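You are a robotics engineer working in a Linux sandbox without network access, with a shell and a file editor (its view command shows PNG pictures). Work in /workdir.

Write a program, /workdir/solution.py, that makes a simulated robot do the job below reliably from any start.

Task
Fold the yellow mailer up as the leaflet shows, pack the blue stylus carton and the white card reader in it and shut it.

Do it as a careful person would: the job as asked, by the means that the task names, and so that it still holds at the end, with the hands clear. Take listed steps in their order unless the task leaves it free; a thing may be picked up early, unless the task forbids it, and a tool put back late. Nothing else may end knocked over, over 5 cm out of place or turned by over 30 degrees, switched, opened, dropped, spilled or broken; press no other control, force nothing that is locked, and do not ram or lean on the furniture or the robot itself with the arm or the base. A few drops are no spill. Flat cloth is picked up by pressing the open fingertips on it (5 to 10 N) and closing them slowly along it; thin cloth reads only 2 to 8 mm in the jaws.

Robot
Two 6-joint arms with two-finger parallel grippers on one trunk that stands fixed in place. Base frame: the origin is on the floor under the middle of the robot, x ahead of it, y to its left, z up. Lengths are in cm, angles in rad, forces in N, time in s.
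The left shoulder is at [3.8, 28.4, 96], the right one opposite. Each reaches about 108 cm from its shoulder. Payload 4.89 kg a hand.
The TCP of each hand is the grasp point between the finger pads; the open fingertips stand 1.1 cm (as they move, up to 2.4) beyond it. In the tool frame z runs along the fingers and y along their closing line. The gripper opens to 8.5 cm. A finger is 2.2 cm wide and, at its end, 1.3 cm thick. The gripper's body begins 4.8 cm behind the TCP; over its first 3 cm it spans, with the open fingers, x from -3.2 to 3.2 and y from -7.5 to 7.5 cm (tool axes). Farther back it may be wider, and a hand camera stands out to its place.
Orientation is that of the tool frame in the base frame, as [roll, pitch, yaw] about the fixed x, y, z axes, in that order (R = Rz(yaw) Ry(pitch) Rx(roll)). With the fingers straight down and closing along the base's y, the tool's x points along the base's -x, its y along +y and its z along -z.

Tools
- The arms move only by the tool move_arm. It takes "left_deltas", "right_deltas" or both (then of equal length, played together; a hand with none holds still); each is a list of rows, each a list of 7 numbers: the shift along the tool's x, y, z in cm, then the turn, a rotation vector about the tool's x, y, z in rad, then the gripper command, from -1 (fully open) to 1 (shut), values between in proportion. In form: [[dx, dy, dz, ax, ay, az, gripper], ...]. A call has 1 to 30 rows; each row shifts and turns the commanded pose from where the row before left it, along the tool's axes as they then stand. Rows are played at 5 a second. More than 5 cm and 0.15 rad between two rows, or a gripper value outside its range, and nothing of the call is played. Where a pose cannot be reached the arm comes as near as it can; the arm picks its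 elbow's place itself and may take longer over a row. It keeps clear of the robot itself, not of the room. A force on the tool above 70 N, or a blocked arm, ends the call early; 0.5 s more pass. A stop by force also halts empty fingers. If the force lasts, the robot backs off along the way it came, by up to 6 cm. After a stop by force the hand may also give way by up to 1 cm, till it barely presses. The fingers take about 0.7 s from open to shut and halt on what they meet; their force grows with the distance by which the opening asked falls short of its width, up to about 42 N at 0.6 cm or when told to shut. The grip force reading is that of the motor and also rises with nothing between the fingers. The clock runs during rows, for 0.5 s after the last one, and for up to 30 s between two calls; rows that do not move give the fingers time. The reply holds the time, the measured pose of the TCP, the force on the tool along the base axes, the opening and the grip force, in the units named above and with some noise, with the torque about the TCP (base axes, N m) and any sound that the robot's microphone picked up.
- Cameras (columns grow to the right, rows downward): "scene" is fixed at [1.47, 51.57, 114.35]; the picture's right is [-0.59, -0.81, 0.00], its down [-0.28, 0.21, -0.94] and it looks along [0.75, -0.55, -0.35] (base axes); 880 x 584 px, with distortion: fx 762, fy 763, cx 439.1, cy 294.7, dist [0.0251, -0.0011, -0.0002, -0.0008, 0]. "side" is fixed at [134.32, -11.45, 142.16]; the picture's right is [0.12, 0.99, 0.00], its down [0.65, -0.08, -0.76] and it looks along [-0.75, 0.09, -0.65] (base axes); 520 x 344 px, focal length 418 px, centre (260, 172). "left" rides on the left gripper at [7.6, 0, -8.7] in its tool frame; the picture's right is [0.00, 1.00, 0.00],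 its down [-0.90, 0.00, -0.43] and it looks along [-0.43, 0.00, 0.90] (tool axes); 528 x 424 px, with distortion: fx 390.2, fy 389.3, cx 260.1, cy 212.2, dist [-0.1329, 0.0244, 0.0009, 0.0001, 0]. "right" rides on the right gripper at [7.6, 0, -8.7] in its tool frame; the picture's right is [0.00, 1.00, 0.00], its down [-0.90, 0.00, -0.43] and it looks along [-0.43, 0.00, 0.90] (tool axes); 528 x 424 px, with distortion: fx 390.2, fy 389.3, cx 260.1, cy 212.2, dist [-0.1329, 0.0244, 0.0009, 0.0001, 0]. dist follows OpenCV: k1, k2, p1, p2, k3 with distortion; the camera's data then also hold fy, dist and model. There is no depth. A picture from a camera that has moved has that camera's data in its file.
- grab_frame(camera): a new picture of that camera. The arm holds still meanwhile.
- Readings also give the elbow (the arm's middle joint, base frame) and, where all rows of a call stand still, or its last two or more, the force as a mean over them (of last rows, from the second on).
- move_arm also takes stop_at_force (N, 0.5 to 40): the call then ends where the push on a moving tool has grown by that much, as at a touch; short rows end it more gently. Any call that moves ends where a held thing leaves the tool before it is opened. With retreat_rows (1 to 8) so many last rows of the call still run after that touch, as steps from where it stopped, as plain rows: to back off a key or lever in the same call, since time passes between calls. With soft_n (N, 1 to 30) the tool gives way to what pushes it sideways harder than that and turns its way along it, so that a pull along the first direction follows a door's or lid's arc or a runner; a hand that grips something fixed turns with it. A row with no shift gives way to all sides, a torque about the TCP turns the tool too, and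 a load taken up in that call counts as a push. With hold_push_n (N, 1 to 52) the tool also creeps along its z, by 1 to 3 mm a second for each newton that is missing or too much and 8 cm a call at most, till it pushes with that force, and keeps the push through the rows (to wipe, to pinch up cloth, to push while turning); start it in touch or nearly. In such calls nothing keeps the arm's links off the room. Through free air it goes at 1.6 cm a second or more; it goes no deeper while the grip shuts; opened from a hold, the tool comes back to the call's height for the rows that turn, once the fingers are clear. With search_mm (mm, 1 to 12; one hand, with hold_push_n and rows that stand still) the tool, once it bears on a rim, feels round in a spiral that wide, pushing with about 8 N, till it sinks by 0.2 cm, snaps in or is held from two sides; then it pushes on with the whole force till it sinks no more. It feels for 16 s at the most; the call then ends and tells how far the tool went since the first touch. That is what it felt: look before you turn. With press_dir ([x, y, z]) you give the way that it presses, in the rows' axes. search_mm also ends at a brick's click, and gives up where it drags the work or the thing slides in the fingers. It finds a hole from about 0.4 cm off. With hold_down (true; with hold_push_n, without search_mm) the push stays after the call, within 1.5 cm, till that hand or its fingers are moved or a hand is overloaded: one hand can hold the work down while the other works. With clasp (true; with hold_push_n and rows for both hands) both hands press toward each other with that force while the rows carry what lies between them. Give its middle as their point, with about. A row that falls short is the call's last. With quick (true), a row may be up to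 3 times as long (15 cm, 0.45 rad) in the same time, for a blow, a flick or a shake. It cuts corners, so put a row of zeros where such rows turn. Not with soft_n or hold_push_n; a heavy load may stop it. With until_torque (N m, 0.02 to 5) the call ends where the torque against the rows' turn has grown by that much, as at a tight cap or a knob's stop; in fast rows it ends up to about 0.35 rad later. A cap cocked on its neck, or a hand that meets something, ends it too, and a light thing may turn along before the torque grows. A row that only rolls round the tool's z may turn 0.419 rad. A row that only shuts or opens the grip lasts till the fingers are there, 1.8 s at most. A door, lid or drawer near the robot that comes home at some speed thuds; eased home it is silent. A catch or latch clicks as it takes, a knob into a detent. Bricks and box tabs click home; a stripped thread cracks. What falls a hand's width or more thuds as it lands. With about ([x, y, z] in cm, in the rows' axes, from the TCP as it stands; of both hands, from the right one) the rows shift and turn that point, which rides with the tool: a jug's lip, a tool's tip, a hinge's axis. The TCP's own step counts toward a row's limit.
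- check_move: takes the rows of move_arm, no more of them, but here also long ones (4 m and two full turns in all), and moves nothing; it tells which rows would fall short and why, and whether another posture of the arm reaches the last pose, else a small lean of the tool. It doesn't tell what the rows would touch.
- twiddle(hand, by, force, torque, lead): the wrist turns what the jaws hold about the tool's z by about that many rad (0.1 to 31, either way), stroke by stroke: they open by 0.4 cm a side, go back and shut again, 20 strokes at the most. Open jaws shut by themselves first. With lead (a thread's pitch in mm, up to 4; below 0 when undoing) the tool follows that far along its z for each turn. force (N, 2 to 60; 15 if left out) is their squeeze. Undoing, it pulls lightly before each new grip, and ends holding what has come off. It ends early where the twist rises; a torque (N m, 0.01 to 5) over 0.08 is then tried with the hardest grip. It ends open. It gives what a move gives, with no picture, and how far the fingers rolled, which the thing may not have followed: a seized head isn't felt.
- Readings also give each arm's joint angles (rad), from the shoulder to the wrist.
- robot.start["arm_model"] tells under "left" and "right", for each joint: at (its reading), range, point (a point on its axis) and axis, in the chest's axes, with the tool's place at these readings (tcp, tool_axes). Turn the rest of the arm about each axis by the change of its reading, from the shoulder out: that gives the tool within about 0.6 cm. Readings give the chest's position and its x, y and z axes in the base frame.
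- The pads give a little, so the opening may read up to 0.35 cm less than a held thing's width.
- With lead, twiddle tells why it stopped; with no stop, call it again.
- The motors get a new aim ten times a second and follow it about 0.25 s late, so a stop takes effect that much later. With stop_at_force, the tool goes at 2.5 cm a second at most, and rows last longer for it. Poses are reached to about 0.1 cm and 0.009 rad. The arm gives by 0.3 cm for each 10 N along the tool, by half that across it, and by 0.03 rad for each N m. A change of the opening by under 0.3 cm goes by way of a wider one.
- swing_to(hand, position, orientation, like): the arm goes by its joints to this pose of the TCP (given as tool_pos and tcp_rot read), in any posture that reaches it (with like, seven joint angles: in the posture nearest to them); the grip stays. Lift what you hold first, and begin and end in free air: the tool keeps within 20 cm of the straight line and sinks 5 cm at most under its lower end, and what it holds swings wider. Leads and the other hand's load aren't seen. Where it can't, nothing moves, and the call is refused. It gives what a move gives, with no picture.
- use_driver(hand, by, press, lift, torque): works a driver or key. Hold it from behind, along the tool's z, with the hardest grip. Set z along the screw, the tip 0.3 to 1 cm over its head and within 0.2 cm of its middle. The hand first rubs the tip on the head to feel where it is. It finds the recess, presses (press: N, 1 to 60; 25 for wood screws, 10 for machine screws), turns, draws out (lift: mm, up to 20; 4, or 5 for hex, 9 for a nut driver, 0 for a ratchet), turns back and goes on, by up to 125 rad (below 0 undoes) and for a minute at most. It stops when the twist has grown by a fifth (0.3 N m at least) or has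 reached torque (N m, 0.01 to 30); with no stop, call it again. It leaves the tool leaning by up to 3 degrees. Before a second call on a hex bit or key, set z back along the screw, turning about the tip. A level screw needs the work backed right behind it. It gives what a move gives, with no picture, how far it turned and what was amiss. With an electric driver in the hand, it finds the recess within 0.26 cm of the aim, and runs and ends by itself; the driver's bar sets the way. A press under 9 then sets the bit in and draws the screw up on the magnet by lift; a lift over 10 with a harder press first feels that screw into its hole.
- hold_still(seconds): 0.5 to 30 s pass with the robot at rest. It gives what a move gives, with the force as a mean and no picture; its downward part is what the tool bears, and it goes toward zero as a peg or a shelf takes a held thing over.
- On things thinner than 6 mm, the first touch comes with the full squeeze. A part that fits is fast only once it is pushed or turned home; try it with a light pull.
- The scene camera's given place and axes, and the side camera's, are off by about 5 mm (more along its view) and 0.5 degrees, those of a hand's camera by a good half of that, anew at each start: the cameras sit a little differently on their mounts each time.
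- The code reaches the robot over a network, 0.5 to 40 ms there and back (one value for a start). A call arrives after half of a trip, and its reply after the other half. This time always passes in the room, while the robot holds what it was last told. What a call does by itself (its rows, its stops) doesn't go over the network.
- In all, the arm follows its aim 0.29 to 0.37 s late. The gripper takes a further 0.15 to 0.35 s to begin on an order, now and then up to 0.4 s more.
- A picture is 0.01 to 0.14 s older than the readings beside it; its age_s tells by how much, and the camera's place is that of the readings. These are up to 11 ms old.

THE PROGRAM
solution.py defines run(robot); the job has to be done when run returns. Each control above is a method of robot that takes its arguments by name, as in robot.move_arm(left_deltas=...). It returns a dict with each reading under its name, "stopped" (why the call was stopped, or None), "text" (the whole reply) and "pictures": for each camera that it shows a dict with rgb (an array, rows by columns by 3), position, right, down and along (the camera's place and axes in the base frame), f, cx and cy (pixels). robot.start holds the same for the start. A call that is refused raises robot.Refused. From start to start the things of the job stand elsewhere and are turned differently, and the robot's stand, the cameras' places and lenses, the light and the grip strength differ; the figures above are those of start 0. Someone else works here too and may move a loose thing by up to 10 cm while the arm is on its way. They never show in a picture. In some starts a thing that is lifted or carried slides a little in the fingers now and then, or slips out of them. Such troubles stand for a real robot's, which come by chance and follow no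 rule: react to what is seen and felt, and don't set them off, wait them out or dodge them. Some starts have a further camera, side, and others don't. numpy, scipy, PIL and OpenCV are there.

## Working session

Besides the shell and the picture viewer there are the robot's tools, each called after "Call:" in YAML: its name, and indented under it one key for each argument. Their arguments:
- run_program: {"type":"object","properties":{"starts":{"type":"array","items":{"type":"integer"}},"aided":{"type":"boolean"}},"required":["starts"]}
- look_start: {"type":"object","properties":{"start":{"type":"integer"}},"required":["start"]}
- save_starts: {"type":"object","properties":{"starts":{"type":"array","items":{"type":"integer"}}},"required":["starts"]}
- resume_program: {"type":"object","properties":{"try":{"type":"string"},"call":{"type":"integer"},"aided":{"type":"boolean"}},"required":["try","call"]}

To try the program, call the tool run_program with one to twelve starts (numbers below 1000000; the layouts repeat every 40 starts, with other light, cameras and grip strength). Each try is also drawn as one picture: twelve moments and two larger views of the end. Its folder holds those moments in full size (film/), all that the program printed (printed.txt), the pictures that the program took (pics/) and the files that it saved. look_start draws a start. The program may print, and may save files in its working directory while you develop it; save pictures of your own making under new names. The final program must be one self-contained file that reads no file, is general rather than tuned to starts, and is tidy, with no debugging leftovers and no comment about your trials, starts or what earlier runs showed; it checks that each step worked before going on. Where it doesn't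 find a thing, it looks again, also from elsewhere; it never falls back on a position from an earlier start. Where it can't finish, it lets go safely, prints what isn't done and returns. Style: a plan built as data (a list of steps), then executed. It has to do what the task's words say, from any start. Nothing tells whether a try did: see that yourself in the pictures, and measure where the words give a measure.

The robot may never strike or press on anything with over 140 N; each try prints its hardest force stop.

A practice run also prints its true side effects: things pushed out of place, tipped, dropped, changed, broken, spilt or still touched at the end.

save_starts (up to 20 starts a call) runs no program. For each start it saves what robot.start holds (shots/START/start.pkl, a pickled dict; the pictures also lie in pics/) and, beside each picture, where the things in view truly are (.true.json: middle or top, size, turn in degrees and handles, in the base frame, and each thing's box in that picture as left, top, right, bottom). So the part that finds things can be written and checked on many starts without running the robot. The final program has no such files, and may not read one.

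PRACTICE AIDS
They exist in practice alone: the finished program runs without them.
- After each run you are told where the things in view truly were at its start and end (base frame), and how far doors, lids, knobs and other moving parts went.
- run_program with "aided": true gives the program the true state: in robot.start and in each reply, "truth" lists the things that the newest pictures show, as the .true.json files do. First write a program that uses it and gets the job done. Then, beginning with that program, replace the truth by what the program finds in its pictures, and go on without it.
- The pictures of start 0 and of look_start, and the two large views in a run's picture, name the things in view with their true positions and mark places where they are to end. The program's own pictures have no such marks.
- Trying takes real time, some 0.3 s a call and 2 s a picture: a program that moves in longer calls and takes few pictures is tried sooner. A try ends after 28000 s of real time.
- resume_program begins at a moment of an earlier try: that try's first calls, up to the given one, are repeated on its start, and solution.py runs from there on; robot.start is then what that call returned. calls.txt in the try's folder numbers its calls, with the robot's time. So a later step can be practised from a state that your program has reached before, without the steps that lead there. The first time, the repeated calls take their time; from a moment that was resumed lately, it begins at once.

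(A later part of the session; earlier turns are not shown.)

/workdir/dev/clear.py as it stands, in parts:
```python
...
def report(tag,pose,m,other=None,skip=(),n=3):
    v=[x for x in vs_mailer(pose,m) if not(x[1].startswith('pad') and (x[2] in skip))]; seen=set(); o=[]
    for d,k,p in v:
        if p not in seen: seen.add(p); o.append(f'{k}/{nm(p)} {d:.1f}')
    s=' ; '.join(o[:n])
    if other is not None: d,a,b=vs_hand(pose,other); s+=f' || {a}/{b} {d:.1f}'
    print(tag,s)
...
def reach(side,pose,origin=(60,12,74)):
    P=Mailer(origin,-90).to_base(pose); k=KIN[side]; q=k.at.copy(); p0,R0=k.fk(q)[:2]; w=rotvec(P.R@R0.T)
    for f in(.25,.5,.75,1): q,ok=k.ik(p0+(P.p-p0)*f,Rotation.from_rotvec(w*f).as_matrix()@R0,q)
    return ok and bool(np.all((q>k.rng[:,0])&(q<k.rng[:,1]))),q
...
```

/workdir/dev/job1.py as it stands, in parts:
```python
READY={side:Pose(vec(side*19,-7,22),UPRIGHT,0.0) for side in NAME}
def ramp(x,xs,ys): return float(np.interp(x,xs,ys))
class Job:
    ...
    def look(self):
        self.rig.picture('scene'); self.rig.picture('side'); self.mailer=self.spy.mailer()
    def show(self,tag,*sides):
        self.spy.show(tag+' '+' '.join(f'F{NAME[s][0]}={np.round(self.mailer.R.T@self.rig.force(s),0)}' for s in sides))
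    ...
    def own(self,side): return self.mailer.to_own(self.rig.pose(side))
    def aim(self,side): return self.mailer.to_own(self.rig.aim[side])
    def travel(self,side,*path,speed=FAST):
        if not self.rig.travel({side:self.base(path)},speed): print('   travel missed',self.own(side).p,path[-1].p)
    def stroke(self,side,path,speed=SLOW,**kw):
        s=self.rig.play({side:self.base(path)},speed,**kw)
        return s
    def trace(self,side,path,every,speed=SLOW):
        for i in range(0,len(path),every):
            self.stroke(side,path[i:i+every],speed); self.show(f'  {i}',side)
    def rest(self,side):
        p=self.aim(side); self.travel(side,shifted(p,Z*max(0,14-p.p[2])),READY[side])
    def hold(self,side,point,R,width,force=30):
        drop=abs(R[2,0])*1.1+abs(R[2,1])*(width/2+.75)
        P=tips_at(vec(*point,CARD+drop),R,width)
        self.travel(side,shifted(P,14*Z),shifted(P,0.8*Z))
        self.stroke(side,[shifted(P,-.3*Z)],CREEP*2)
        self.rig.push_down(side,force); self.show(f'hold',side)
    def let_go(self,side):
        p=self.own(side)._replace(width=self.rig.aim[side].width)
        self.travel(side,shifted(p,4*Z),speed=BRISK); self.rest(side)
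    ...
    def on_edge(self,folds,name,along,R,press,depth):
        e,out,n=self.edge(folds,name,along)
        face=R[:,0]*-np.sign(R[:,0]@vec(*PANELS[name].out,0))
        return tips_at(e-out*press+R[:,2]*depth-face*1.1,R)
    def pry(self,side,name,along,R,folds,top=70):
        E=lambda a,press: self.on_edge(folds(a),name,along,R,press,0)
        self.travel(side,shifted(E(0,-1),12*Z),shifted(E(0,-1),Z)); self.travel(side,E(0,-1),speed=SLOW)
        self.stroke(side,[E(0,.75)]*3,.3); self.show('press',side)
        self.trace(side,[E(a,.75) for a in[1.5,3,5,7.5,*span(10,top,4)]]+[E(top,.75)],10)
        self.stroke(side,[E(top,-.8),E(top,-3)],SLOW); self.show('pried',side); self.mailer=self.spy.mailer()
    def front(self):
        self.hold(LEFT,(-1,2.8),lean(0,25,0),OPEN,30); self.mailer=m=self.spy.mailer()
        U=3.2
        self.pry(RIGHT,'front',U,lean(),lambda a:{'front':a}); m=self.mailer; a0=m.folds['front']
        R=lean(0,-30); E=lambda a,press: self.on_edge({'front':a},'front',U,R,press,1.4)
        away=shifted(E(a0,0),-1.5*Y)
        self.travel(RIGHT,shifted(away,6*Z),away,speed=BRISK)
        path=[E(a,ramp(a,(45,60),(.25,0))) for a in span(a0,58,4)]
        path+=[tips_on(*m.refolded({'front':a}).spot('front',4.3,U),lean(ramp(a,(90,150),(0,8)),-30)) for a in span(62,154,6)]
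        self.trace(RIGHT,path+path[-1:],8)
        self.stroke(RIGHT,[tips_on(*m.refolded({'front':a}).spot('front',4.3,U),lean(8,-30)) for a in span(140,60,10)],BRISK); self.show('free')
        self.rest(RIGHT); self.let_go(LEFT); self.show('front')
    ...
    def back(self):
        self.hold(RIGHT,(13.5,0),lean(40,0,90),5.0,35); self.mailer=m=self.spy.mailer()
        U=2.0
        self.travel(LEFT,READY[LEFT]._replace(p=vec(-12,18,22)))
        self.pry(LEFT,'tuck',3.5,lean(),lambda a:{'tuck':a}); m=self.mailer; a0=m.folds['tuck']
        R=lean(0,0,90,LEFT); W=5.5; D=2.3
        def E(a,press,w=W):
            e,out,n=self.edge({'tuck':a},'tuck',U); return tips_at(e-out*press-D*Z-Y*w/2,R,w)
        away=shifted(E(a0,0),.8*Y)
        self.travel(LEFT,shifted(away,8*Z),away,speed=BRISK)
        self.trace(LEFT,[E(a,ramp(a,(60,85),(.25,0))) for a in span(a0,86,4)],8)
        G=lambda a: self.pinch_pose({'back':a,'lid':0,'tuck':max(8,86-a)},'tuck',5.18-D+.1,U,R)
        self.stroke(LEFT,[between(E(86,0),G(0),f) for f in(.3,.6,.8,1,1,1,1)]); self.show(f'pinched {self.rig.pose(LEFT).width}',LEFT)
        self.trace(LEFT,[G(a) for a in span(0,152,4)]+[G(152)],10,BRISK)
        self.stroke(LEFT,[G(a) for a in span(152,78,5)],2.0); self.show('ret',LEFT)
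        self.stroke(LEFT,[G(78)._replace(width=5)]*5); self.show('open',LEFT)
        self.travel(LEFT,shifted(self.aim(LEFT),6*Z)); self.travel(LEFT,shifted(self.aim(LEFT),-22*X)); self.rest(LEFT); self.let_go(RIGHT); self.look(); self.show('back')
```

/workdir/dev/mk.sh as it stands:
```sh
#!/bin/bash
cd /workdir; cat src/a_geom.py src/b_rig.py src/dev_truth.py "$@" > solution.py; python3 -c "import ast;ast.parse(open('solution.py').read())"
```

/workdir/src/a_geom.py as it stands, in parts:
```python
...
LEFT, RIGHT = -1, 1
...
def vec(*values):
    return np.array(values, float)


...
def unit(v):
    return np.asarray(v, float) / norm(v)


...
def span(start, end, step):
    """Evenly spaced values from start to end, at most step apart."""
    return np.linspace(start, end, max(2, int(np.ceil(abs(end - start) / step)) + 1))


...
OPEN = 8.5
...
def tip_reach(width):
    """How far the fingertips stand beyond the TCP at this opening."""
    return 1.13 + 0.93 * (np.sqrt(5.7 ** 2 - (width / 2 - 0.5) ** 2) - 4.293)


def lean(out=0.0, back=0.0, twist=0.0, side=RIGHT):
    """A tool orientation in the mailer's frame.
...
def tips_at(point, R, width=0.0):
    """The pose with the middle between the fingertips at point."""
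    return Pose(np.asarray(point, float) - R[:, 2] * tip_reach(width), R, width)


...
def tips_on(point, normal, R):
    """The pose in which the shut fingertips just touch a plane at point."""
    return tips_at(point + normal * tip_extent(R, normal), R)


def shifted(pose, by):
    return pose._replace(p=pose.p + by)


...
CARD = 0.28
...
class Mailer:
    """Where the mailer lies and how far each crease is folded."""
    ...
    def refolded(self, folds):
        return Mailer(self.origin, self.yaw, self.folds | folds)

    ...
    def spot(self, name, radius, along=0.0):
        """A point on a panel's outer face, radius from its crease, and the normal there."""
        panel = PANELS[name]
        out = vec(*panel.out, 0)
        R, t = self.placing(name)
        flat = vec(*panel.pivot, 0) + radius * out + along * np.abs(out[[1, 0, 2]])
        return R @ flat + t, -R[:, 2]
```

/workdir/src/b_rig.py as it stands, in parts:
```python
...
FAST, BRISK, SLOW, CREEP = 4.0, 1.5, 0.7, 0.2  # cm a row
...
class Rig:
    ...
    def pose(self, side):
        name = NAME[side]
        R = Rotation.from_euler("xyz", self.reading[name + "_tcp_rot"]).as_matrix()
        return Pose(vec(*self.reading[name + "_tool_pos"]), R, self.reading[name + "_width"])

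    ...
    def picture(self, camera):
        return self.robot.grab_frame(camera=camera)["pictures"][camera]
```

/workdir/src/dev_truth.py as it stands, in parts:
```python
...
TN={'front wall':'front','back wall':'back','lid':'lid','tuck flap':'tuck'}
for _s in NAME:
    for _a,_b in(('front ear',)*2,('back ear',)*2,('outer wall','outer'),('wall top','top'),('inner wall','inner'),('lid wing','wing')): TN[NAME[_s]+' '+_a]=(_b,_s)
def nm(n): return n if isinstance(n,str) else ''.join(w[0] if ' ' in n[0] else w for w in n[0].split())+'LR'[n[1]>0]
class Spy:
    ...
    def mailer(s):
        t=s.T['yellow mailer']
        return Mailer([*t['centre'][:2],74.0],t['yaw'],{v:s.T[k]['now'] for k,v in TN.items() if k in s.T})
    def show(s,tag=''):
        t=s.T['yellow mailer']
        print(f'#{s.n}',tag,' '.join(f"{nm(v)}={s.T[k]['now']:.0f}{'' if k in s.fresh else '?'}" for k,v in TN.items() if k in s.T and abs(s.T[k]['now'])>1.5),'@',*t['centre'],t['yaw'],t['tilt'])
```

```bash
cd /workdir && python3 - <<'E'
s=open('dev/job1.py').read()
s=s.replace("for a in span(62,154,6)]","for a in span(62,146,6)]").replace("span(0,152,4)]+[G(152)]","span(0,142,4)]+[G(142)]").replace("span(152,78,5)","span(142,78,5)")
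s+='''    def ear_path(self,end,side):
        m=self.mailer; name=(end+' ear',side); a0=m.folds[name]
        if end=='back':
            R=lambda a: lean(ramp(a,(50,110),(45,25)),ramp(a,(-25,20,50,80),(25,10,0,-15)),ramp(a,(20,100),(80,0)),side); h=2.4
        else:
            R=lambda a: lean(ramp(a,(0,60,140),(20,20,0)),ramp(a,(0,60,140),(-28,-20,0)),0,side); h=-2.4
        return lambda a: tips_on(*m.refolded({name:a}).spot(name,3.4,h),R(a))
    def ear(self,end,side):
        P=self.ear_path(end,side); a0=self.mailer.folds[end+' ear',side]-22
        s=P(a0); self.travel(side,shifted(s,-9*s.R[:,2]),s)
        self.trace(side,[P(a) for a in span(a0,160,7)]+[P(160)],9,1.0)
        self.stroke(side,[P(a) for a in span(160,75,10)],BRISK)
        s=P(75); self.travel(side,shifted(s,-9*s.R[:,2]+side*X)); self.show(end)
    def straddle(self,side):
        self.hold(side,(side*10.5,-.8),lean(0,-4),OPEN,35); self.mailer=self.spy.mailer()
    def roll(self,side):
        outer,top,inner=[(n,side) for n in('outer','top','inner')]; V=-2.4
        F=lambda a,b:{outer:a,top:b/2,inner:b/2}
        self.pry(side,inner,V,lean(0,0,90,side),lambda b:F(0,b)); m=self.mailer; b0=m.folds[top]+m.folds[inner]; a0=m.folds[outer]
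        R=lean(30,0,90,side); E=lambda a,press: self.on_edge(F(a,b0),inner,V,R,press,1.4)
        away=shifted(E(a0,0),1.5*side*X)
        self.travel(side,shifted(away,6*Z),away,speed=BRISK)
        path=[E(a,ramp(a+b0,(45,60),(.25,0))) for a in span(a0,58-b0,3)]
        path+=[tips_on(*m.refolded(F(a,b0)).spot(inner,4.0,ramp(a,(50,90),(V,0))),lean(ramp(a,(40,90),(30,15)),0,ramp(a,(45,90),(90,0)),side)) for a in span(62-b0,90,4)]
        self.trace(side,path,10,1.0)
        def G(b):
            p,n=m.refolded(F(90,b)).spot(inner,3.8,0); R=lean(ramp(b,(110,160),(15,0)),0,0,side); across=side*X-R[:,2]*(R[:,2]@(side*X)); across=unit(across)
            corner=p+across*ramp(b,(65,85),(1.2,0))
            w=ramp(b,(b0,80),(0,1))*(8.97+ramp(b,(120,170),(.6,0))-side*corner[0])/abs(across[0])
            return tips_at(corner+across*w/2,R,max(w,0))
        self.trace(side,[G(b) for b in span(b0,180,5)],5,.5)
        self.stroke(side,[G(180)._replace(width=0)]*5); self.show(f'pinched {self.rig.pose(side).width}',side)
'''
open('dev/job1.py','w').write(s)
s=open('src/dev_truth.py').read()
s=s.replace("""{'' if k in s.fresh else '?'}" for k,v in TN.items() if k in s.T and abs(s.T[k]['now'])>1.5),'@',*t['centre'],t['yaw'],t['tilt'])""","""" for k,v in TN.items() if k in s.T and abs(s.T[k]['now']-s.last.get(k,0))>1.5 and not s.last.update({k:s.T[k]['now']})),*(('@',*here) if moved else ()))""")
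s=s.replace("""        t=s.T['yellow mailer']
        print""","""        t=s.T['yellow mailer']; here=(*t['centre'],t['yaw'],t['tilt']); moved=max(np.abs(np.subtract(here,s.at))/(.25,.25,.15,1.5,1.5))>1
        if moved: s.at=here
        print""").replace("s.n=0;","s.n=0; s.last={}; s.at=(0,)*5;")
open('src/dev_truth.py','w').write(s)
E
cat > dev/r.py <<'E'
def run(robot):
    j=Job(robot); j.show('')
    j.straddle(LEFT); j.ear('front',RIGHT); j.ear('back',RIGHT); j.rest(RIGHT); j.let_go(LEFT); j.look()
    j.straddle(RIGHT); j.ear('front',LEFT); j.ear('back',LEFT); j.rest(LEFT); j.look(); j.show('ears')
    j.roll(LEFT)
E
dev/mk.sh dev/job1.py dev/r.py; tail -2 runs/014_start5/calls.txt
cat > dev/d3.py <<'E'
from clear import *
exec(open('/workdir/src/b_rig.py').read()); exec(open('/workdir/dev/job1.py').read())
j=Job.__new__(Job)
for bk in(67,78):
  j.mailer=m=Mailer((0,0,0),0,{'front':74,'back':bk,'lid':5,'tuck':19})
  H=tips_at((-10.5,-.8,CARD),lean(0,-4),OPEN)
  for end in('front','back'):
    P=j.ear_path(end,1)
    for a in(-25,0,30,60,90,120,155):
        k=m.refolded({(end+' ear',1):a}|({('front ear',1):78} if end=='back' else {}))
        report(f'{end} {a} {reach(1,P(a))[0]}',P(a),k,H,skip=[(end+' ear',1)],n=2)
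E
cd dev; python3 d3.py
```

```text
74 151.0 s grab_frame
75 151.0 s grab_frame
front -25 True pad-/table 0.9 ; link+/front earR 1.5 || outer+/outer- 11.7
front 0 True pad-/table 1.4 ; link+/front earR 1.6 || outer+/outer- 11.6
front 30 True link+/front earR 1.8 ; pad-/table 1.9 || outer+/outer- 11.0
front 60 True knuckle+/front earR 1.7 ; knuckle+/front 2.0 || outer+/outer- 9.8
front 90 True link+/front earR 1.1 ; link+/front 1.8 || outer+/outer- 7.0
front 120 True link+/front earR 1.2 ; pad-/front 2.6 || outer+/outer- 4.5
front 155 True link-/front earR 1.4 ; pad+/front 1.6 || outer+/outer- 1.7
back -25 True pad-/table 0.1 ; link+/back earR 1.3 || pad+/outer- 15.7
back 0 True pad-/table 0.8 ; pad+/outerR 1.6 || pad+/outer- 15.8
back 30 True pad-/outerR 1.5 ; pad-/table 1.6 || pad+/outer- 15.3
back 60 True pad-/outerR 2.1 ; link+/back earR 2.3 || outer+/outer- 13.2
back 90 True link+/front earR 2.4 ; link+/back earR 2.4 || outer+/outer- 9.4
back 120 True link-/front earR 2.1 ; pad-/back 2.3 || outer+/outer- 6.5
back 155 True pad-/back 1.2 ; link+/back earR 2.4 || outer+/outer- 4.6
front -25 True pad-/table 0.9 ; link+/front earR 1.5 || outer+/outer- 11.7
front 0 True pad-/table 1.4 ; link+/front earR 1.6 || outer+/outer- 11.6
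front 30 True link+/front earR 1.8 ; pad-/table 1.9 || outer+/outer- 11.0
front 60 True knuckle+/front earR 1.7 ; knuckle+/front 2.0 || outer+/outer- 9.8
front 90 True link+/front earR 1.1 ; link+/front 1.8 || outer+/outer- 7.0
front 120 True link+/front earR 1.2 ; pad-/front 2.6 || outer+/outer- 4.5
front 155 True link-/front earR 1.4 ; pad+/front 1.6 || outer+/outer- 1.7
back -25 True pad-/table 0.8 ; outer+/wingR 1.5 || pad+/outer- 15.4
back 0 True pad-/table 1.2 ; pad+/outerR 1.7 || pad+/outer- 15.6
back 30 True pad-/outerR 1.4 ; pad-/table 1.7 || pad+/outer- 15.0
back 60 True pad-/outerR 1.8 ; pad-/table 2.1 || outer+/outer- 13.0
back 90 True link+/front earR 1.6 ; pad-/outerR 2.2 || outer+/outer- 9.3
back 120 True link-/front earR 1.3 ; box/wingR 2.0 || outer+/outer- 6.6
back 155 True box/wingR 0.9 ; pad-/back 1.3 || outer+/outer- 4.7
```

```bash
cd /workdir && sed -i "s/h=2.4$/h=2.7/; s/side\]-22/side]-18/" dev/job1.py && dev/mk.sh dev/job1.py dev/r.py
```

```text
(no output)
```

Call:
resume_program:
  try: "runs/014_start5"
  call: 75
  aided: true

```text
start 5: the program ran to its end; ended at 290 s after 63 calls; force stops 0; side effects: mailer is still touched; mailer left front ear is still touched; mailer right roll is still touched; mailer right inner is still touched; picture: runs/015_start5/film.png
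truly, at the start (base frame, cm): yellow mailer middle [63.9, 6.0, 74.1], turned -26.0 degrees; blue stylus carton middle [102.6, -7.3, 74.8], turned -114.0 degrees; yellow mailer inside top [64.1, 6.3, 74.3], turned -26.0 degrees; white card reader middle [87.1, 9.8, 74.8], turned -92.0 degrees; yellow mailer right front ear middle [70.0, -5.9, 74.1], turned to -0.0 degrees (shut 90.0, open 0.0); yellow mailer front wall middle [60.4, -1.2, 74.1], turned to 0.0 degrees (shut 90.0, open 0.0); yellow mailer right outer wall middle [74.4, 0.8, 74.1], turned to -0.0 degrees (shut 90.0, open 0.0); yellow mailer right wall top middle [77.3, -0.7, 74.1], turned to -0.0 degrees (shut 90.0, open 0.0); yellow mailer right inner wall middle [80.2, -2.0, 74.1], turned to -0.0 degrees (shut 90.0, open 0.0); yellow mailer left lid wing middle [62.1, 24.6, 74.1], turned to 0.0 degrees (shut 90.0, open 0.0); yellow mailer tuck flap middle [74.2, 27.0, 74.1], turned to -0.0 degrees (shut 90.0, open 0.0); yellow mailer left front ear middle [50.8, 3.6, 74.1], turned to -0.0 degrees (shut 90.0, open 0.0); yellow mailer lid middle [70.9, 20.3, 74.1], turned to -0.0 degrees (shut 90.0, open 0.0); magnifying glass middle [66.5, -56.6, 82.9], turned -131.0 degrees; yellow mailer left back ear middle [57.7, 17.8, 74.1], turned to 0.0 degrees (shut 90.0, open 0.0); yellow mailer right back ear middle [77.0, 8.3, 74.1], turned to 0.0 degrees (shut 90.0, open 0.0)
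truly, at the end (base frame, cm): yellow mailer middle [60.3, 11.6, 74.1], turned -85.0 degrees; blue stylus carton middle [102.6, -7.3, 74.8], turned -114.0 degrees; yellow mailer inside top [60.7, 11.6, 74.3], turned -85.0 degrees; white card reader middle [89.0, 4.3, 74.8], turned -57.0 degrees; yellow mailer right outer wall middle [61.3, -0.1, 74.1], turned to -0.1 degrees (shut 90.0, open 0.0); yellow mailer left front ear middle [55.4, 19.8, 77.6], turned to 87.5 degrees (shut 90.0, open 0.0); yellow mailer right front ear middle [56.9, 2.5, 77.6], turned to 81.9 degrees (shut 90.0, open 0.0); yellow mailer right wall top middle [61.6, -3.3, 74.1], turned to 0.3 degrees (shut 90.0, open 0.0); yellow mailer left back ear middle [64.4, 20.6, 77.7], turned to 85.3 degrees (shut 90.0, open 0.0); yellow mailer left outer wall middle [59.3, 23.3, 74.4], turned to 5.6 degrees (shut 90.0, open 0.0); yellow mailer right back ear middle [65.9, 3.2, 77.7], turned to 80.1 degrees (shut 90.0, open 0.0); yellow mailer left wall top middle [59.1, 26.5, 74.8], turned to -0.3 degrees (shut 90.0, open 0.0); yellow mailer right inner wall middle [61.9, -6.5, 74.2], turned to 0.1 degrees (shut 90.0, open 0.0); yellow mailer left inner wall middle [58.8, 29.1, 76.4], turned to 30.1 degrees (shut 90.0, open 0.0); yellow mailer front wall middle [54.1, 11.1, 76.8], turned to 66.8 degrees (shut 90.0, open 0.0); yellow mailer back wall middle [67.1, 12.2, 76.6], turned to 56.1 degrees (shut 90.0, open 0.0)
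truly, parts that move: yellow mailer right front ear turns from 90 (shut) to 0 (open) degrees: -0 at the start, -25.1 to 155 on the way, 81.9 at the end; yellow mailer front wall turns from 90 (shut) to 0 (open) degrees: 0 at the start, 0 to 145.9 on the way, 66.8 at the end; yellow mailer right outer wall turns from 90 (shut) to 0 (open) degrees: -0 at the start, -3.7 to 0.4 on the way, -0.1 at the end; yellow mailer right wall top turns from 90 (shut) to 0 (open) degrees: -0 at the start, -0 to 5.3 on the way, 0.3 at the end; yellow mailer right inner wall turns from 90 (shut) to 0 (open) degrees: -0 at the start, -0 to 0.1 on the way, 0.1 at the end; yellow mailer left lid wing turns from 90 (shut) to 0 (open) degrees: 0 at the start, 0 to 0.2 on the way, 0.2 at the end; yellow mailer tuck flap turns from 90 (shut) to 0 (open) degrees: -0 at the start, -0 to 83.9 on the way, 18.9 at the end; yellow mailer left front ear turns from 90 (shut) to 0 (open) degrees: -0 at the start, -25.1 to 156.3 on the way, 87.5 at the end
#2   feL=-9 feR=-9 @ 60.1 11.8 74.2 -85.0 0
#5 hold Fl=[-2. -5. 33.] front=76 back=70 lid=4 tuck=19
#7   0 Fr=[ 0. -1. -1.] front=86 feR=20
#8   9 Fr=[ 0. -0.  0.] front=89 feR=88
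#9   18 Fr=[1. 0. 0.] front=72 feR=149
#10   27 Fr=[0. 1. 1.] front=69 feR=155
#12 front  feR=82
#14   0 Fr=[ 2.  0. -1.] beR=26
#15   9 Fr=[1. 0. 1.] back=72 beR=94
#16   18 Fr=[ 2. -0.  0.] back=62 beR=150
#17   27 Fr=[ 0. -0.  0.] 
#19 back  back=60 beR=80
#27 hold Fr=[ 2. -7. 35.] 
#29   0 Fl=[-1. -2. -1.] front=84 feL=16
#30   9 Fl=[-0. -1.  1.] front=90 feL=85
#31   18 Fl=[-0.  1. -1.] front=70 feL=150
#32   27 Fl=[-1.  1.  0.] feL=156
#34 front  front=66 feL=83
#36   0 Fl=[-2.  1. -1.] beL=22
#37   9 Fl=[-3.  0. -0.] back=66 beL=102
#38   18 Fl=[-1. -1.  0.] back=56 beL=159
#39   27 Fl=[ 1. -0.  0.] 
#41 back  beL=85
#44 ears  
#47 press Fl=[-22.   2.   5.] 
#48   0 Fl=[-19.  -2.   8.] topL=11 innerL=16
#49   10 Fl=[-2. -0.  1.] topL=10 innerL=61
#50   20 Fl=[-2. -0.  1.] outerL=2
#51 pried Fl=[0. 0. 0.] outerL=0 topL=-0 innerL=30
#53   0 Fl=[-0.  1. -1.] outerL=13 topL=7 innerL=47
#54   10 Fl=[ 0. -0.  1.] outerL=6 topL=-0 innerL=30
#55   20 Fl=[ 0. -1.  0.] 
#56   0 Fl=[-0. -0. -1.] 
#57   5 Fl=[-0. -0. -0.] 
#58   10 Fl=[ 0. -1. -0.] 
#59   15 Fl=[-0. -1.  0.] 
#60   20 Fl=[-0.  0.  0.] 
#61   25 Fl=[-0.  1.  0.] 
#62   30 Fl=[-0.  1.  1.] 
#63 pinched 0.0 Fl=[-1.  2.  0.] feL=88
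```

```bash
cd /workdir && python3 - <<'E'
s=open('dev/job1.py').read()
s=s.replace("spot(name,3.4,h),R(a))","spot(name,3.4,np.sign(h)*ramp(a,(70,150),(abs(h),1.0))),R(a))").replace("span(a0,160,7)]+[P(160)],9,1.0)","span(a0,150,7)]+[P(150)],14,1.0)").replace("span(160,75,10)","span(150,70,10)").replace("s=P(75)","s=P(70)")
s=s.replace("ramp(a,(0,60,140),(-28,-20,0))","ramp(a,(0,60,140),(-28,-20,5))")
s=s[:s.index("    def roll")]
s+='''    def roll(self,side):
        outer,top,inner=[(n,side) for n in('outer','top','inner')]; V=-2.4
        def F(a,b): t=ramp(b,(30,90,180),(0,40,90)); return {outer:a,top:t,inner:b-t}
        self.pry(side,inner,V,lean(0,0,90,side),lambda b:{inner:b}); m=self.mailer; b0=m.folds[top]+m.folds[inner]
        R=lean(30,0,90,side); E=lambda b,press: self.on_edge(F(0,b),inner,V,R,press,1.7)
        away=shifted(E(b0,0),1.5*side*X)
        self.travel(side,shifted(away,6*Z),away,speed=BRISK)
        B=lambda a: ramp(a,(0,20,50,90),(50,58,66,85))
        path=[E(b,.1) for b in span(b0,50,4)]
        path+=[tips_on(*m.refolded(F(a,B(a))).spot(inner,3.5,ramp(a,(30,70),(V,0))),lean(28,0,ramp(a,(20,65),(90,0)),side)) for a in span(8,72,4)]
        self.trace(side,path,6,1.0)
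        def G(a,b,spare):
            p,n=m.refolded(F(a,b)).spot(inner,3.6,0); R=lean(min(28,.6*(180-b)),0,0,side); across=unit(side*X-R[:,2]*(R[:,2]@(side*X)))
            w=(8.97+spare-side*p[0])/abs(across[0])*ramp(a,(72,80),(0,1))
            return tips_at(p+across*w/2,R,w)
        path=[G(a,B(a),ramp(a,(80,90),(2,.8))) for a in span(74,90,2)]
        path+=[G(90,b,ramp(b,(85,105),(.8,0))) for b in span(88,180,4)]
        self.trace(side,path,5,.5)
        self.stroke(side,[G(90,180,0)._replace(width=0)]*5); self.show(f'pinched {self.rig.pose(side).width}',side)
'''
open('dev/job1.py','w').write(s)
E
dev/mk.sh dev/job1.py dev/r.py
```

```text
(no output)
```

Call:
resume_program:
  try: "runs/014_start5"
  call: 75
  aided: true

```text
start 5: the program ran to its end; ended at 285 s after 57 calls; force stops 1, the hardest at 70 N; side effects: mailer is still touched; mailer left side is still touched; mailer left inner is still touched; picture: runs/016_start5/film.png
truly, at the start (base frame, cm): yellow mailer middle [63.9, 6.0, 74.1], turned -26.0 degrees; blue stylus carton middle [102.6, -7.3, 74.8], turned -114.0 degrees; yellow mailer inside top [64.1, 6.3, 74.3], turned -26.0 degrees; white card reader middle [87.1, 9.8, 74.8], turned -92.0 degrees; yellow mailer right front ear middle [70.0, -5.9, 74.1], turned to -0.0 degrees (shut 90.0, open 0.0); yellow mailer front wall middle [60.4, -1.2, 74.1], turned to 0.0 degrees (shut 90.0, open 0.0); yellow mailer right outer wall middle [74.4, 0.8, 74.1], turned to -0.0 degrees (shut 90.0, open 0.0); yellow mailer right wall top middle [77.3, -0.7, 74.1], turned to -0.0 degrees (shut 90.0, open 0.0); yellow mailer right inner wall middle [80.2, -2.0, 74.1], turned to -0.0 degrees (shut 90.0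, open 0.0); yellow mailer left lid wing middle [62.1, 24.6, 74.1], turned to 0.0 degrees (shut 90.0, open 0.0); yellow mailer tuck flap middle [74.2, 27.0, 74.1], turned to -0.0 degrees (shut 90.0, open 0.0); yellow mailer left front ear middle [50.8, 3.6, 74.1], turned to -0.0 degrees (shut 90.0, open 0.0); yellow mailer lid middle [70.9, 20.3, 74.1], turned to -0.0 degrees (shut 90.0, open 0.0); magnifying glass middle [66.5, -56.6, 82.9], turned -131.0 degrees; yellow mailer left back ear middle [57.7, 17.8, 74.1], turned to 0.0 degrees (shut 90.0, open 0.0); yellow mailer right back ear middle [77.0, 8.3, 74.1], turned to 0.0 degrees (shut 90.0, open 0.0)
truly, at the end (base frame, cm): yellow mailer middle [60.7, 12.2, 74.1], turned -85.0 degrees; blue stylus carton middle [102.6, -7.3, 74.8], turned -114.0 degrees; yellow mailer inside top [61.1, 12.2, 74.3], turned -85.0 degrees; white card reader middle [89.0, 4.3, 74.8], turned -57.0 degrees; yellow mailer left inner wall middle [60.1, 19.8, 77.7], turned to 122.8 degrees (shut 90.0, open 0.0); yellow mailer left wall top middle [60.0, 20.8, 80.2], turned to 41.9 degrees (shut 90.0, open 0.0); yellow mailer right outer wall middle [61.6, 0.5, 74.2], turned to 0.1 degrees (shut 90.0, open 0.0); yellow mailer left outer wall middle [60.0, 21.0, 77.1], turned to 90.2 degrees (shut 90.0, open 0.0); yellow mailer left front ear middle [55.8, 20.3, 77.6], turned to 89.6 degrees (shut 90.0, open 0.0); yellow mailer right front ear middle [57.1, 2.9, 77.6], turned to 77.2 degrees (shut 90.0, open 0.0); yellow mailer right wall top middle [61.9, -2.7, 74.2], turned to -0.0 degrees (shut 90.0, open 0.0); yellow mailer left back ear middle [64.5, 21.0, 77.7], turned to 89.6 degrees (shut 90.0, open 0.0); yellow mailer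 right back ear middle [66.0, 3.6, 77.6], turned to 76.1 degrees (shut 90.0, open 0.0); yellow mailer right inner wall middle [62.1, -5.9, 74.2], turned to 0.1 degrees (shut 90.0, open 0.0); yellow mailer front wall middle [54.4, 11.7, 76.8], turned to 65.4 degrees (shut 90.0, open 0.0); yellow mailer back wall middle [67.3, 12.7, 76.7], turned to 60.7 degrees (shut 90.0, open 0.0)
truly, parts that move: yellow mailer right front ear turns from 90 (shut) to 0 (open) degrees: -0 at the start, -8.6 to 148.7 on the way, 77.2 at the end; yellow mailer front wall turns from 90 (shut) to 0 (open) degrees: 0 at the start, 0 to 90 on the way, 65.4 at the end; yellow mailer right outer wall turns from 90 (shut) to 0 (open) degrees: -0 at the start, -0 to 1.2 on the way, 0.1 at the end; yellow mailer right wall top turns from 90 (shut) to 0 (open) degrees: -0 at the start, -0 to 1.3 on the way, -0 at the end; yellow mailer right inner wall turns from 90 (shut) to 0 (open) degrees: -0 at the start, -0 to 0.1 on the way, 0.1 at the end; yellow mailer left lid wing turns from 90 (shut) to 0 (open) degrees: 0 at the start, 0 to 0.2 on the way, 0.2 at the end; yellow mailer tuck flap turns from 90 (shut) to 0 (open) degrees: -0 at the start, -0 to 18.9 on the way, 18.9 at the end; yellow mailer left front ear turns from 90 (shut) to 0 (open) degrees: -0 at the start, -8.6 to 152.5 on the way, 89.6 at the end
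#2   feL=-9 feR=-9 @ 60.1 11.8 74.2 -85.0 0
#5 hold Fl=[-2. -8. 34.] front=76 back=70 lid=4 tuck=19
#7   0 Fr=[ 0. -1.  1.] front=90 feR=54
#8   14 Fr=[0. 1. 1.] front=76 feR=149
#10 front  front=70 feR=77
#12   0 Fr=[ 0.  1. -0.] beR=66
#13   14 Fr=[1. 1. 1.] back=68 beR=146
#15 back  back=61 beR=76
#23 hold Fr=[ 5. -6. 34.] 
#25   0 Fl=[-1. -2.  1.] front=88 feL=50
#26   14 Fl=[-1.  1. -0.] front=74 feL=152
#28 front  front=69 feL=79
#30   0 Fl=[-1.  1. -0.] beL=63
#31   14 Fl=[-0. -0.  0.] back=66 beL=151
#33 back  back=60 beL=78
#36 ears  
#39 press Fl=[-22.  -0.   2.] 
#40   0 Fl=[-20.  -1.   6.] topL=11 innerL=14
#41   10 Fl=[-1. -0.  1.] outerL=5 topL=12 innerL=54
#42   20 Fl=[-2. -1.  1.] 
#43 pried Fl=[-1. -0. -0.] outerL=0 topL=-0 innerL=25
   ! 45 stopped in row 4 (left hand): the force on the tool passed its limit at 70 N (the readings are from after the stop); the commanded pose is now the measured one
#45   0 Fl=[ 0. -3.  8.]  @ 60.4 11.7 74.2 -85.0 0
#46   6 Fl=[-1.  0. -0.] outerL=21 topL=9 innerL=42
#47   12 Fl=[-1. -0.  1.] outerL=51
#48   18 Fl=[-0.  0.  1.] feL=85 beL=83 outerL=79 innerL=45
#49   24 Fl=[-0. -1.  1.] feL=87 beL=87 outerL=85
#50   0 Fl=[-1. -2.  2.] feL=103 beL=99 outerL=95 topL=11 innerL=48
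#51   5 Fl=[-1.  0.  2.] front=66 feL=122 beL=110 outerL=101 topL=16 innerL=56
#52   10 Fl=[-1.  0.  3.] feL=106 beL=103 outerL=97 innerL=91
#53   15 Fl=[0. 1. 1.] feL=88 beL=88 outerL=88 topL=13 innerL=116
   ! 54 stopped in row 5 (left hand): the held thing left the tool; the commanded pose is now the measured one
#54   20 Fl=[ 1. -0.  2.] innerL=126
#55   25 Fl=[-1. -1. -1.] beL=90 outerL=90 topL=34 @ 60.6 12.1 74.2 -85.0 0
#56   30 Fl=[ 1. -1.  2.] topL=40 innerL=123
#57 pinched 1.82 Fl=[-1. -1.  3.] topL=42
```

```bash
cd /workdir && tail -1 runs/016_start5/calls.txt; ls runs/016_start5/film; python3 - <<'E'
import cv2
im=cv2.imread('runs/016_start5/film.png'); print(im.shape)
h=im.shape[0]; cv2.imwrite('pics/a.png',im[int(h*.55):])
E
```

```text
132 285.4 s move_arm
00_150s.png
01_150s.png
02_170s.png
03_180s.png
04_192s.png
05_196s.png
06_222s.png
07_234s.png
08_238s.png
09_252s.png
10_280s.png
11_285s.png
(1000, 1280, 3)
```

View /workdir/pics/a.png

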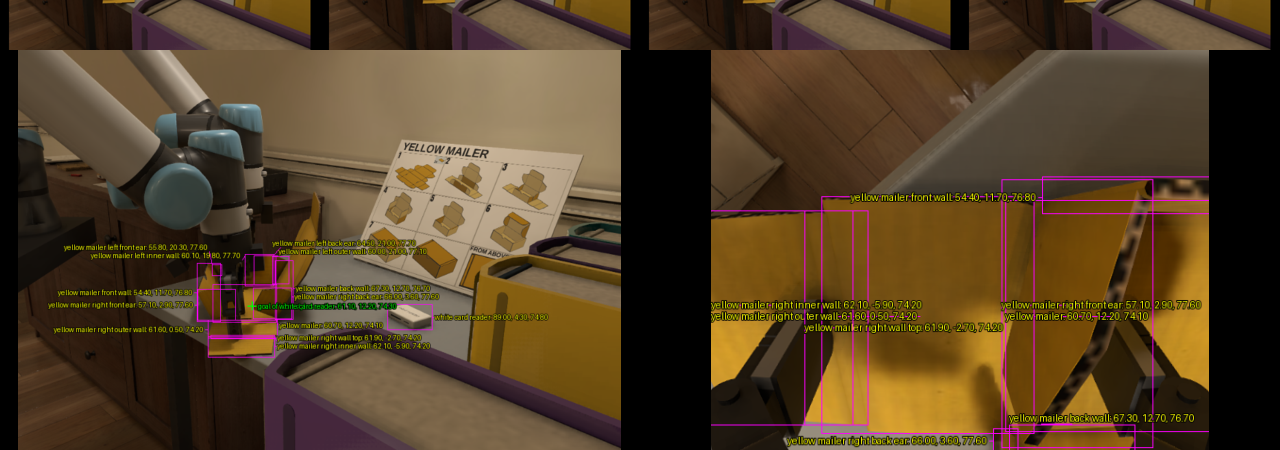

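```bash
cd /workdir && cat > dev/r.py <<'E'
def run(robot):
    j=Job(robot); j.show(''); m=j.mailer
    P=j.own(LEFT); print('L',P.p,P.width)
    def grip(w,dz=0):
        tip=P.p+P.R[:,2]*tip_reach(1.8); j.stroke(LEFT,[tips_at(tip+dz*Z,P.R,max(w,1))._replace(width=w)]*5); j.show(f'grip {w} -> {j.rig.pose(LEFT).width} {j.rig.reading["left_gripper_force"]}',LEFT)
    j.rig.aim[RIGHT]=j.rig.pose(RIGHT)._replace(width=OPEN); j.let_go(RIGHT)
    def push(name,u,R,a0):
        Q=lambda a: tips_on(*m.refolded({name:a}).spot(name,4.3,u),R)
        j.travel(RIGHT,shifted(Q(a0),-10*R[:,2]),Q(a0))
        j.stroke(RIGHT,[Q(a) for a in span(a0,94,4)]+[Q(94)]*2,.5); j.show('pushed',RIGHT)
        j.stroke(RIGHT,[Q(a) for a in span(94,a0,8)]); j.travel(RIGHT,shifted(Q(a0),-10*R[:,2])); j.show('left')
    def front(): push('front',3,lean(15,-35),52); j.rest(RIGHT)
    def back():
        j.travel(RIGHT,READY[RIGHT]._replace(p=vec(26,15,22))); push('back',5,lean(35,42),50); j.travel(RIGHT,READY[RIGHT]._replace(p=vec(26,15,22)),READY[RIGHT])
    grip(3.0); front(); back()
    grip(1.6); front(); back(); grip(0); grip(0,-.5); grip(5,-.5)
    j.rig.picture('left')
E
dev/mk.sh dev/job1.py dev/r.py
```

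```text
(no output)
```

Call:
resume_program:
  try: "runs/016_start5"
  call: 132
  aided: true

```text
start 5: the program ran to its end; ended at 367 s after 34 calls; force stops 1, the hardest at 70 N; side effects: mailer left inner is still touched; picture: runs/017_start5/film.png
truly, at the start (base frame, cm): yellow mailer middle [63.9, 6.0, 74.1], turned -26.0 degrees; blue stylus carton middle [102.6, -7.3, 74.8], turned -114.0 degrees; yellow mailer inside top [64.1, 6.3, 74.3], turned -26.0 degrees; white card reader middle [87.1, 9.8, 74.8], turned -92.0 degrees; yellow mailer right front ear middle [70.0, -5.9, 74.1], turned to -0.0 degrees (shut 90.0, open 0.0); yellow mailer front wall middle [60.4, -1.2, 74.1], turned to 0.0 degrees (shut 90.0, open 0.0); yellow mailer right outer wall middle [74.4, 0.8, 74.1], turned to -0.0 degrees (shut 90.0, open 0.0); yellow mailer right wall top middle [77.3, -0.7, 74.1], turned to -0.0 degrees (shut 90.0, open 0.0); yellow mailer right inner wall middle [80.2, -2.0, 74.1], turned to -0.0 degrees (shut 90.0, open 0.0); yellow mailer left lid wing middle [62.1, 24.6, 74.1], turned to 0.0 degrees (shut 90.0, open 0.0); yellow mailer tuck flap middle [74.2, 27.0, 74.1], turned to -0.0 degrees (shut 90.0, open 0.0); yellow mailer left front ear middle [50.8, 3.6, 74.1], turned to -0.0 degrees (shut 90.0, open 0.0); yellow mailer lid middle [70.9, 20.3, 74.1], turned to -0.0 degrees (shut 90.0, open 0.0); magnifying glass middle [66.5, -56.6, 82.9], turned -131.0 degrees; yellow mailer left back ear middle [57.7, 17.8, 74.1], turned to 0.0 degrees (shut 90.0, open 0.0); yellow mailer right back ear middle [77.0, 8.3, 74.1], turned to 0.0 degrees (shut 90.0, open 0.0)
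truly, at the end (base frame, cm): yellow mailer middle [60.9, 12.4, 74.1], turned -85.0 degrees; blue stylus carton middle [102.6, -7.3, 74.8], turned -114.0 degrees; yellow mailer inside top [61.3, 12.4, 74.3], turned -85.0 degrees; white card reader middle [89.0, 4.3, 74.8], turned -57.0 degrees; yellow mailer left inner wall middle [60.3, 19.3, 78.2], turned to 111.5 degrees (shut 90.0, open 0.0); yellow mailer left outer wall middle [60.1, 21.2, 77.1], turned to 88.8 degrees (shut 90.0, open 0.0); yellow mailer left wall top middle [60.1, 21.1, 80.2], turned to 35.7 degrees (shut 90.0, open 0.0); yellow mailer left front ear middle [55.9, 20.5, 77.6], turned to 88.9 degrees (shut 90.0, open 0.0); yellow mailer left back ear middle [64.4, 21.3, 77.6], turned to 88.9 degrees (shut 90.0, open 0.0); yellow mailer front wall middle [54.6, 11.8, 76.8], turned to 65.8 degrees (shut 90.0, open 0.0); yellow mailer back wall middle [67.2, 13.0, 76.8], turned to 65.7 degrees (shut 90.0, open 0.0); yellow mailer left lid wing middle [69.2, 23.0, 84.2], turned to 0.2 degrees (shut 90.0, open 0.0); yellow mailer lid middle [70.1, 13.2, 84.1], turned to 4.5 degrees (shut 90.0, open 0.0); yellow mailer right front ear middle [57.4, 3.0, 77.6], turned to 76.9 degrees (shut 90.0, open 0.0); yellow mailer right back ear middle [66.0, 3.8, 77.6], turned to 76.2 degrees (shut 90.0, open 0.0); yellow mailer tuck flap middle [71.8, 13.4, 91.4], turned to 19.1 degrees (shut 90.0, open 0.0)
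truly, parts that move: yellow mailer right front ear turns from 90 (shut) to 0 (open) degrees: -0 at the start, -8.6 to 148.5 on the way, 76.9 at the end; yellow mailer front wall turns from 90 (shut) to 0 (open) degrees: 0 at the start, 0 to 91.1 on the way, 65.8 at the end; yellow mailer right outer wall turns from 90 (shut) to 0 (open) degrees: -0 at the start, -0.1 to 1.1 on the way, 0.2 at the end; yellow mailer right wall top turns from 90 (shut) to 0 (open) degrees: -0 at the start, -0 to 1.3 on the way, -0 at the end; yellow mailer right inner wall turns from 90 (shut) to 0 (open) degrees: -0 at the start, -0 to 0.1 on the way, 0.1 at the end; yellow mailer left lid wing turns from 90 (shut) to 0 (open) degrees: 0 at the start, 0 to 0.2 on the way, 0.2 at the end; yellow mailer tuck flap turns from 90 (shut) to 0 (open) degrees: -0 at the start, -0 to 19.1 on the way, 19.1 at the end; yellow mailer left front ear turns from 90 (shut) to 0 (open) degrees: -0 at the start, -8.6 to 152.6 on the way, 88.9 at the end
#2   front=66 back=61 feL=90 beL=90 outerL=90 topL=46 innerL=123 feR=77 beR=76 @ 60.7 12.1 74.1 -85.0 0
L [-8.23 -0.19  4.78] 1.51
#5 grip 3.0 -> 3.06 0.3 Fl=[0. 0. 2.] lid=4 tuck=19 topL=36 innerL=114 @ 60.7 12.7 74.1 -85.0 0
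#7 pushed Fr=[ 1. -3. -1.] innerL=119 @ 62.1 12.8 74.6 -76.0 3
#9 left  innerL=117 @ 61.6 12.8 74.2 -80.0 0
   ! 12 right hand out of reach, approached as far as the arm can: row 5 (row 5: joint 3 at its end (1 is at the shoulder); short by 0.4 cm and 0.017 rad)
   travel missed [15.87 16.35 13.54] [ 6.26 10.48  3.95]
#14 pushed Fr=[-1.  1. -1.] back=66 topL=34 @ 59.2 12.6 74.5 -96.0 2
   ! 16 right hand out of reach, approached as far as the arm can: row 1 (row 1: joint 3 at its end (1 is at the shoulder); short by 2.9 cm and 0.0 rad)
   travel missed [ 6.63 10.5   4.48] [11.49 16.75  9.73]
#16 left  innerL=119 @ 60.4 12.5 74.1 -89.0 0
#18 grip 1.6 -> 2.11 22.8 Fl=[-0.  0. -1.] topL=40 innerL=121 @ 60.8 12.3 74.4 -85.0 1
#20 pushed Fr=[ 5. -9. -1.] topL=43 @ 61.8 12.4 74.7 -80.0 4
#22 left  topL=41 @ 60.9 12.2 74.3 -85.0 1
   ! 25 right hand out of reach, approached as far as the arm can: row 6 (row 6: joint 3 at its end (1 is at the shoulder); short by 2.9 cm and 0.14 rad)
   travel missed [15.83 16.12 13.43] [ 6.26 10.48  3.95]
#27 pushed Fr=[6. 8. 1.] topL=44 @ 59.7 12.0 74.8 -92.0 4
   ! 29 right hand out of reach, approached as far as the arm can: row 1 (row 1: joint 3 at its end (1 is at the shoulder); short by 2.7 cm and 0.0 rad)
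   travel missed [ 6.63 10.66  4.2 ] [11.49 16.75  9.73]
#29 left  topL=41 @ 60.9 12.3 74.2 -85.0 0
#31 grip 0 -> 1.56 29.9 Fl=[-0.  0. -0.] topL=46 @ 61.0 12.0 74.4 -85.0 1
#32 grip 0 -> 1.53 27.5 Fl=[-1. -0. 10.] 
#33 grip 5 -> 5.07 0.2 Fl=[-0. -0.  1.] topL=36 innerL=112 @ 60.9 12.4 74.1 -85.0 0
```

```bash
cd /workdir
sed -n 38,48p runs/014_start5/calls.txt | tr '\n' ';'; cat > dev/r.py <<'E'
def run(robot):
    j=Job(robot); m=j.mailer; U=3.2
    j.rig.aim[LEFT]=j.rig.aim[LEFT]._replace(width=OPEN); j.rig.aim[RIGHT]=j.rig.aim[RIGHT]._replace(width=0)
    P=lambda a,r=4.3: tips_on(*m.refolded({'front':a}).spot('front',r,U),lean(8,ramp(a,(60,140,170),(-35,-30,-15))))
    def fold(a,wait=0,n=1):
        for i in range(n):
            j.stroke(RIGHT,[P(b) for b in span(60,min(a,135),10)],BRISK); j.stroke(RIGHT,[P(b) for b in span(min(a,135),a,4)]+[P(a)]*2)
            if wait: j.spy.hold_still(seconds=wait)
            j.show(f'held {a} {wait}',RIGHT); j.stroke(RIGHT,[P(b) for b in span(a,55,10)],BRISK); j.show('   free')
    def unfold(a):
        def Q(b):
            p,n=m.refolded({'front':b}).spot('front',4.5,U+2); return tips_on(p-n*CARD,-n,lean(20,0))
        j.travel(RIGHT,shifted(P(55),6*Z),shifted(Q(105),6*Z),Q(105)); j.stroke(RIGHT,[Q(b) for b in span(100,a,5)]+[Q(a)]*2); j.show(f'rev {a}',RIGHT)
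        j.stroke(RIGHT,[Q(b) for b in span(a,105,8)]); j.show('   free'); j.travel(RIGHT,shifted(Q(105),6*Z),shifted(P(45),6*Z),P(45))
    j.show('')
    fold(146,n=2); fold(146,25); unfold(62); fold(92); fold(120); fold(146); fold(165); fold(180); unfold(70); fold(92)
E
dev/mk.sh dev/job1.py dev/r.py
```

```text
38 60.8 s move_arm;39 63.5 s move_arm;40 65.8 s move_arm;41 68.1 s move_arm;42 69.2 s move_arm;43 71.7 s move_arm;44 75.3 s move_arm;45 77.0 s move_arm;46 79.9 s move_arm;47 85.3 s move_arm;48 86.8 s move_arm;
```

Call:
resume_program:
  try: "runs/014_start5"
  call: 43
  aided: true

```text
start 5: the program ran to its end; ended at 182 s after 38 calls; force stops 0; side effects: mailer is still touched; picture: runs/018_start5/film.png
truly, at the start (base frame, cm): yellow mailer middle [63.9, 6.0, 74.1], turned -26.0 degrees; blue stylus carton middle [102.6, -7.3, 74.8], turned -114.0 degrees; yellow mailer inside top [64.1, 6.3, 74.3], turned -26.0 degrees; white card reader middle [87.1, 9.8, 74.8], turned -92.0 degrees; yellow mailer right front ear middle [70.0, -5.9, 74.1], turned to -0.0 degrees (shut 90.0, open 0.0); yellow mailer front wall middle [60.4, -1.2, 74.1], turned to 0.0 degrees (shut 90.0, open 0.0); yellow mailer right outer wall middle [74.4, 0.8, 74.1], turned to -0.0 degrees (shut 90.0, open 0.0); yellow mailer right wall top middle [77.3, -0.7, 74.1], turned to -0.0 degrees (shut 90.0, open 0.0); yellow mailer right inner wall middle [80.2, -2.0, 74.1], turned to -0.0 degrees (shut 90.0, open 0.0); yellow mailer left lid wing middle [62.1, 24.6, 74.1], turned to 0.0 degrees (shut 90.0, open 0.0); yellow mailer tuck flap middle [74.2, 27.0, 74.1], turned to -0.0 degrees (shut 90.0, open 0.0); yellow mailer left front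 ear middle [50.8, 3.6, 74.1], turned to -0.0 degrees (shut 90.0, open 0.0); yellow mailer lid middle [70.9, 20.3, 74.1], turned to -0.0 degrees (shut 90.0, open 0.0); magnifying glass middle [66.5, -56.6, 82.9], turned -131.0 degrees; yellow mailer left back ear middle [57.7, 17.8, 74.1], turned to 0.0 degrees (shut 90.0, open 0.0); yellow mailer right back ear middle [77.0, 8.3, 74.1], turned to 0.0 degrees (shut 90.0, open 0.0)
truly, at the end (base frame, cm): yellow mailer middle [60.6, 11.8, 74.1], turned -87.0 degrees; blue stylus carton middle [102.6, -7.3, 74.8], turned -114.0 degrees; yellow mailer inside top [61.0, 11.8, 74.3], turned -87.0 degrees; white card reader middle [89.0, 4.3, 74.8], turned -57.0 degrees; yellow mailer back wall middle [68.7, 12.3, 74.2], turned to 0.5 degrees (shut 90.0, open 0.0); yellow mailer front wall middle [55.6, 11.5, 77.0], turned to 91.6 degrees (shut 90.0, open 0.0); yellow mailer right front ear middle [54.8, 1.2, 76.9], turned to -39.3 degrees (shut 90.0, open 0.0); yellow mailer left back ear middle [67.9, 23.0, 74.2], turned to 0.1 degrees (shut 90.0, open 0.0); yellow mailer left outer wall middle [60.0, 23.5, 74.2], turned to 0.2 degrees (shut 90.0, open 0.0); yellow mailer right back ear middle [69.2, 1.5, 74.2], turned to 0.2 degrees (shut 90.0, open 0.0); yellow mailer lid middle [76.6, 12.7, 74.2], turned to -0.1 degrees (shut 90.0, open 0.0); yellow mailer right outer wall middle [61.3, 0.0, 74.2], turned to 0.3 degrees (shut 90.0, open 0.0); yellow mailer left front ear middle [53.6, 21.6, 76.9], turned to -38.7 degrees (shut 90.0, open 0.0); yellow mailer left wall top middle [59.8, 26.7, 74.2], turned to 0.5 degrees (shut 90.0, open 0.0); yellow mailer left lid wing middle [76.0, 22.5, 74.2], turned to 0.2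 degrees (shut 90.0, open 0.0); yellow mailer right wall top middle [61.5, -3.2, 74.2], turned to 0.6 degrees (shut 90.0, open 0.0)
truly, parts that move: yellow mailer right front ear turns from 90 (shut) to 0 (open) degrees: -0 at the start, -78.5 to 0.1 on the way, -39.3 at the end; yellow mailer front wall turns from 90 (shut) to 0 (open) degrees: 0 at the start, 0 to 161.3 on the way, 91.6 at the end; yellow mailer right outer wall turns from 90 (shut) to 0 (open) degrees: -0 at the start, -0 to 0.4 on the way, 0.3 at the end; yellow mailer right wall top turns from 90 (shut) to 0 (open) degrees: -0 at the start, -0 to 0.7 on the way, 0.6 at the end; yellow mailer right inner wall turns from 90 (shut) to 0 (open) degrees: -0 at the start, -0 to -0 on the way, -0 at the end; yellow mailer left lid wing turns from 90 (shut) to 0 (open) degrees: 0 at the start, 0 to 0.2 on the way, 0.2 at the end; yellow mailer tuck flap turns from 90 (shut) to 0 (open) degrees: -0 at the start, -0 to -0 on the way, -0 at the end; yellow mailer left front ear turns from 90 (shut) to 0 (open) degrees: -0 at the start, -78.5 to 0.1 on the way, -38.7 at the end
#2   front=76 feL=-9 feR=-9 @ 60.7 11.8 74.1 -87.0 0
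#4 held 146 0 Fr=[-0. -6.  3.] front=143 feL=-18 feR=-18
#5    free  front=80 feL=-9 feR=-9
#7 held 146 0 Fr=[-0. -6.  4.] front=142 feL=-17 feR=-17
#8    free  front=81 feL=-9 feR=-9
#11 held 146 25 Fr=[ 1. -4.  4.] front=142 feL=-18 feR=-18
#12    free  front=83 feL=-9 feR=-9
#14 rev 62 Fr=[-0. -1.  1.] front=60
#15    free  front=66
#18 held 92 0 Fr=[-0. -0.  1.] front=90
#19    free  front=83
#21 held 120 0 Fr=[-1. -2. -0.] front=117
#22    free  front=83
#24 held 146 0 Fr=[-0. -4.  3.] front=141 feL=-16 feR=-16
#25    free  front=83 feL=-9 feR=-9
#27 held 165 0 Fr=[-0. -5.  6.] front=157 feL=-64 feR=-64
#28    free  front=88 feL=-31 feR=-31
#30 held 180 0 Fr=[-1. -9. 19.] front=161 feL=-78 feR=-78
#31    free  front=93 feL=-39 feR=-39
#33 rev 70 Fr=[-1.  6.  4.] front=72 back=2 @ 60.7 11.8 74.3 -87.0 2
#34    free  front=80 @ 60.7 11.8 74.1 -87.0 0
#37 held 92 0 Fr=[ 0.  1. -0.] front=92
#38    free
```

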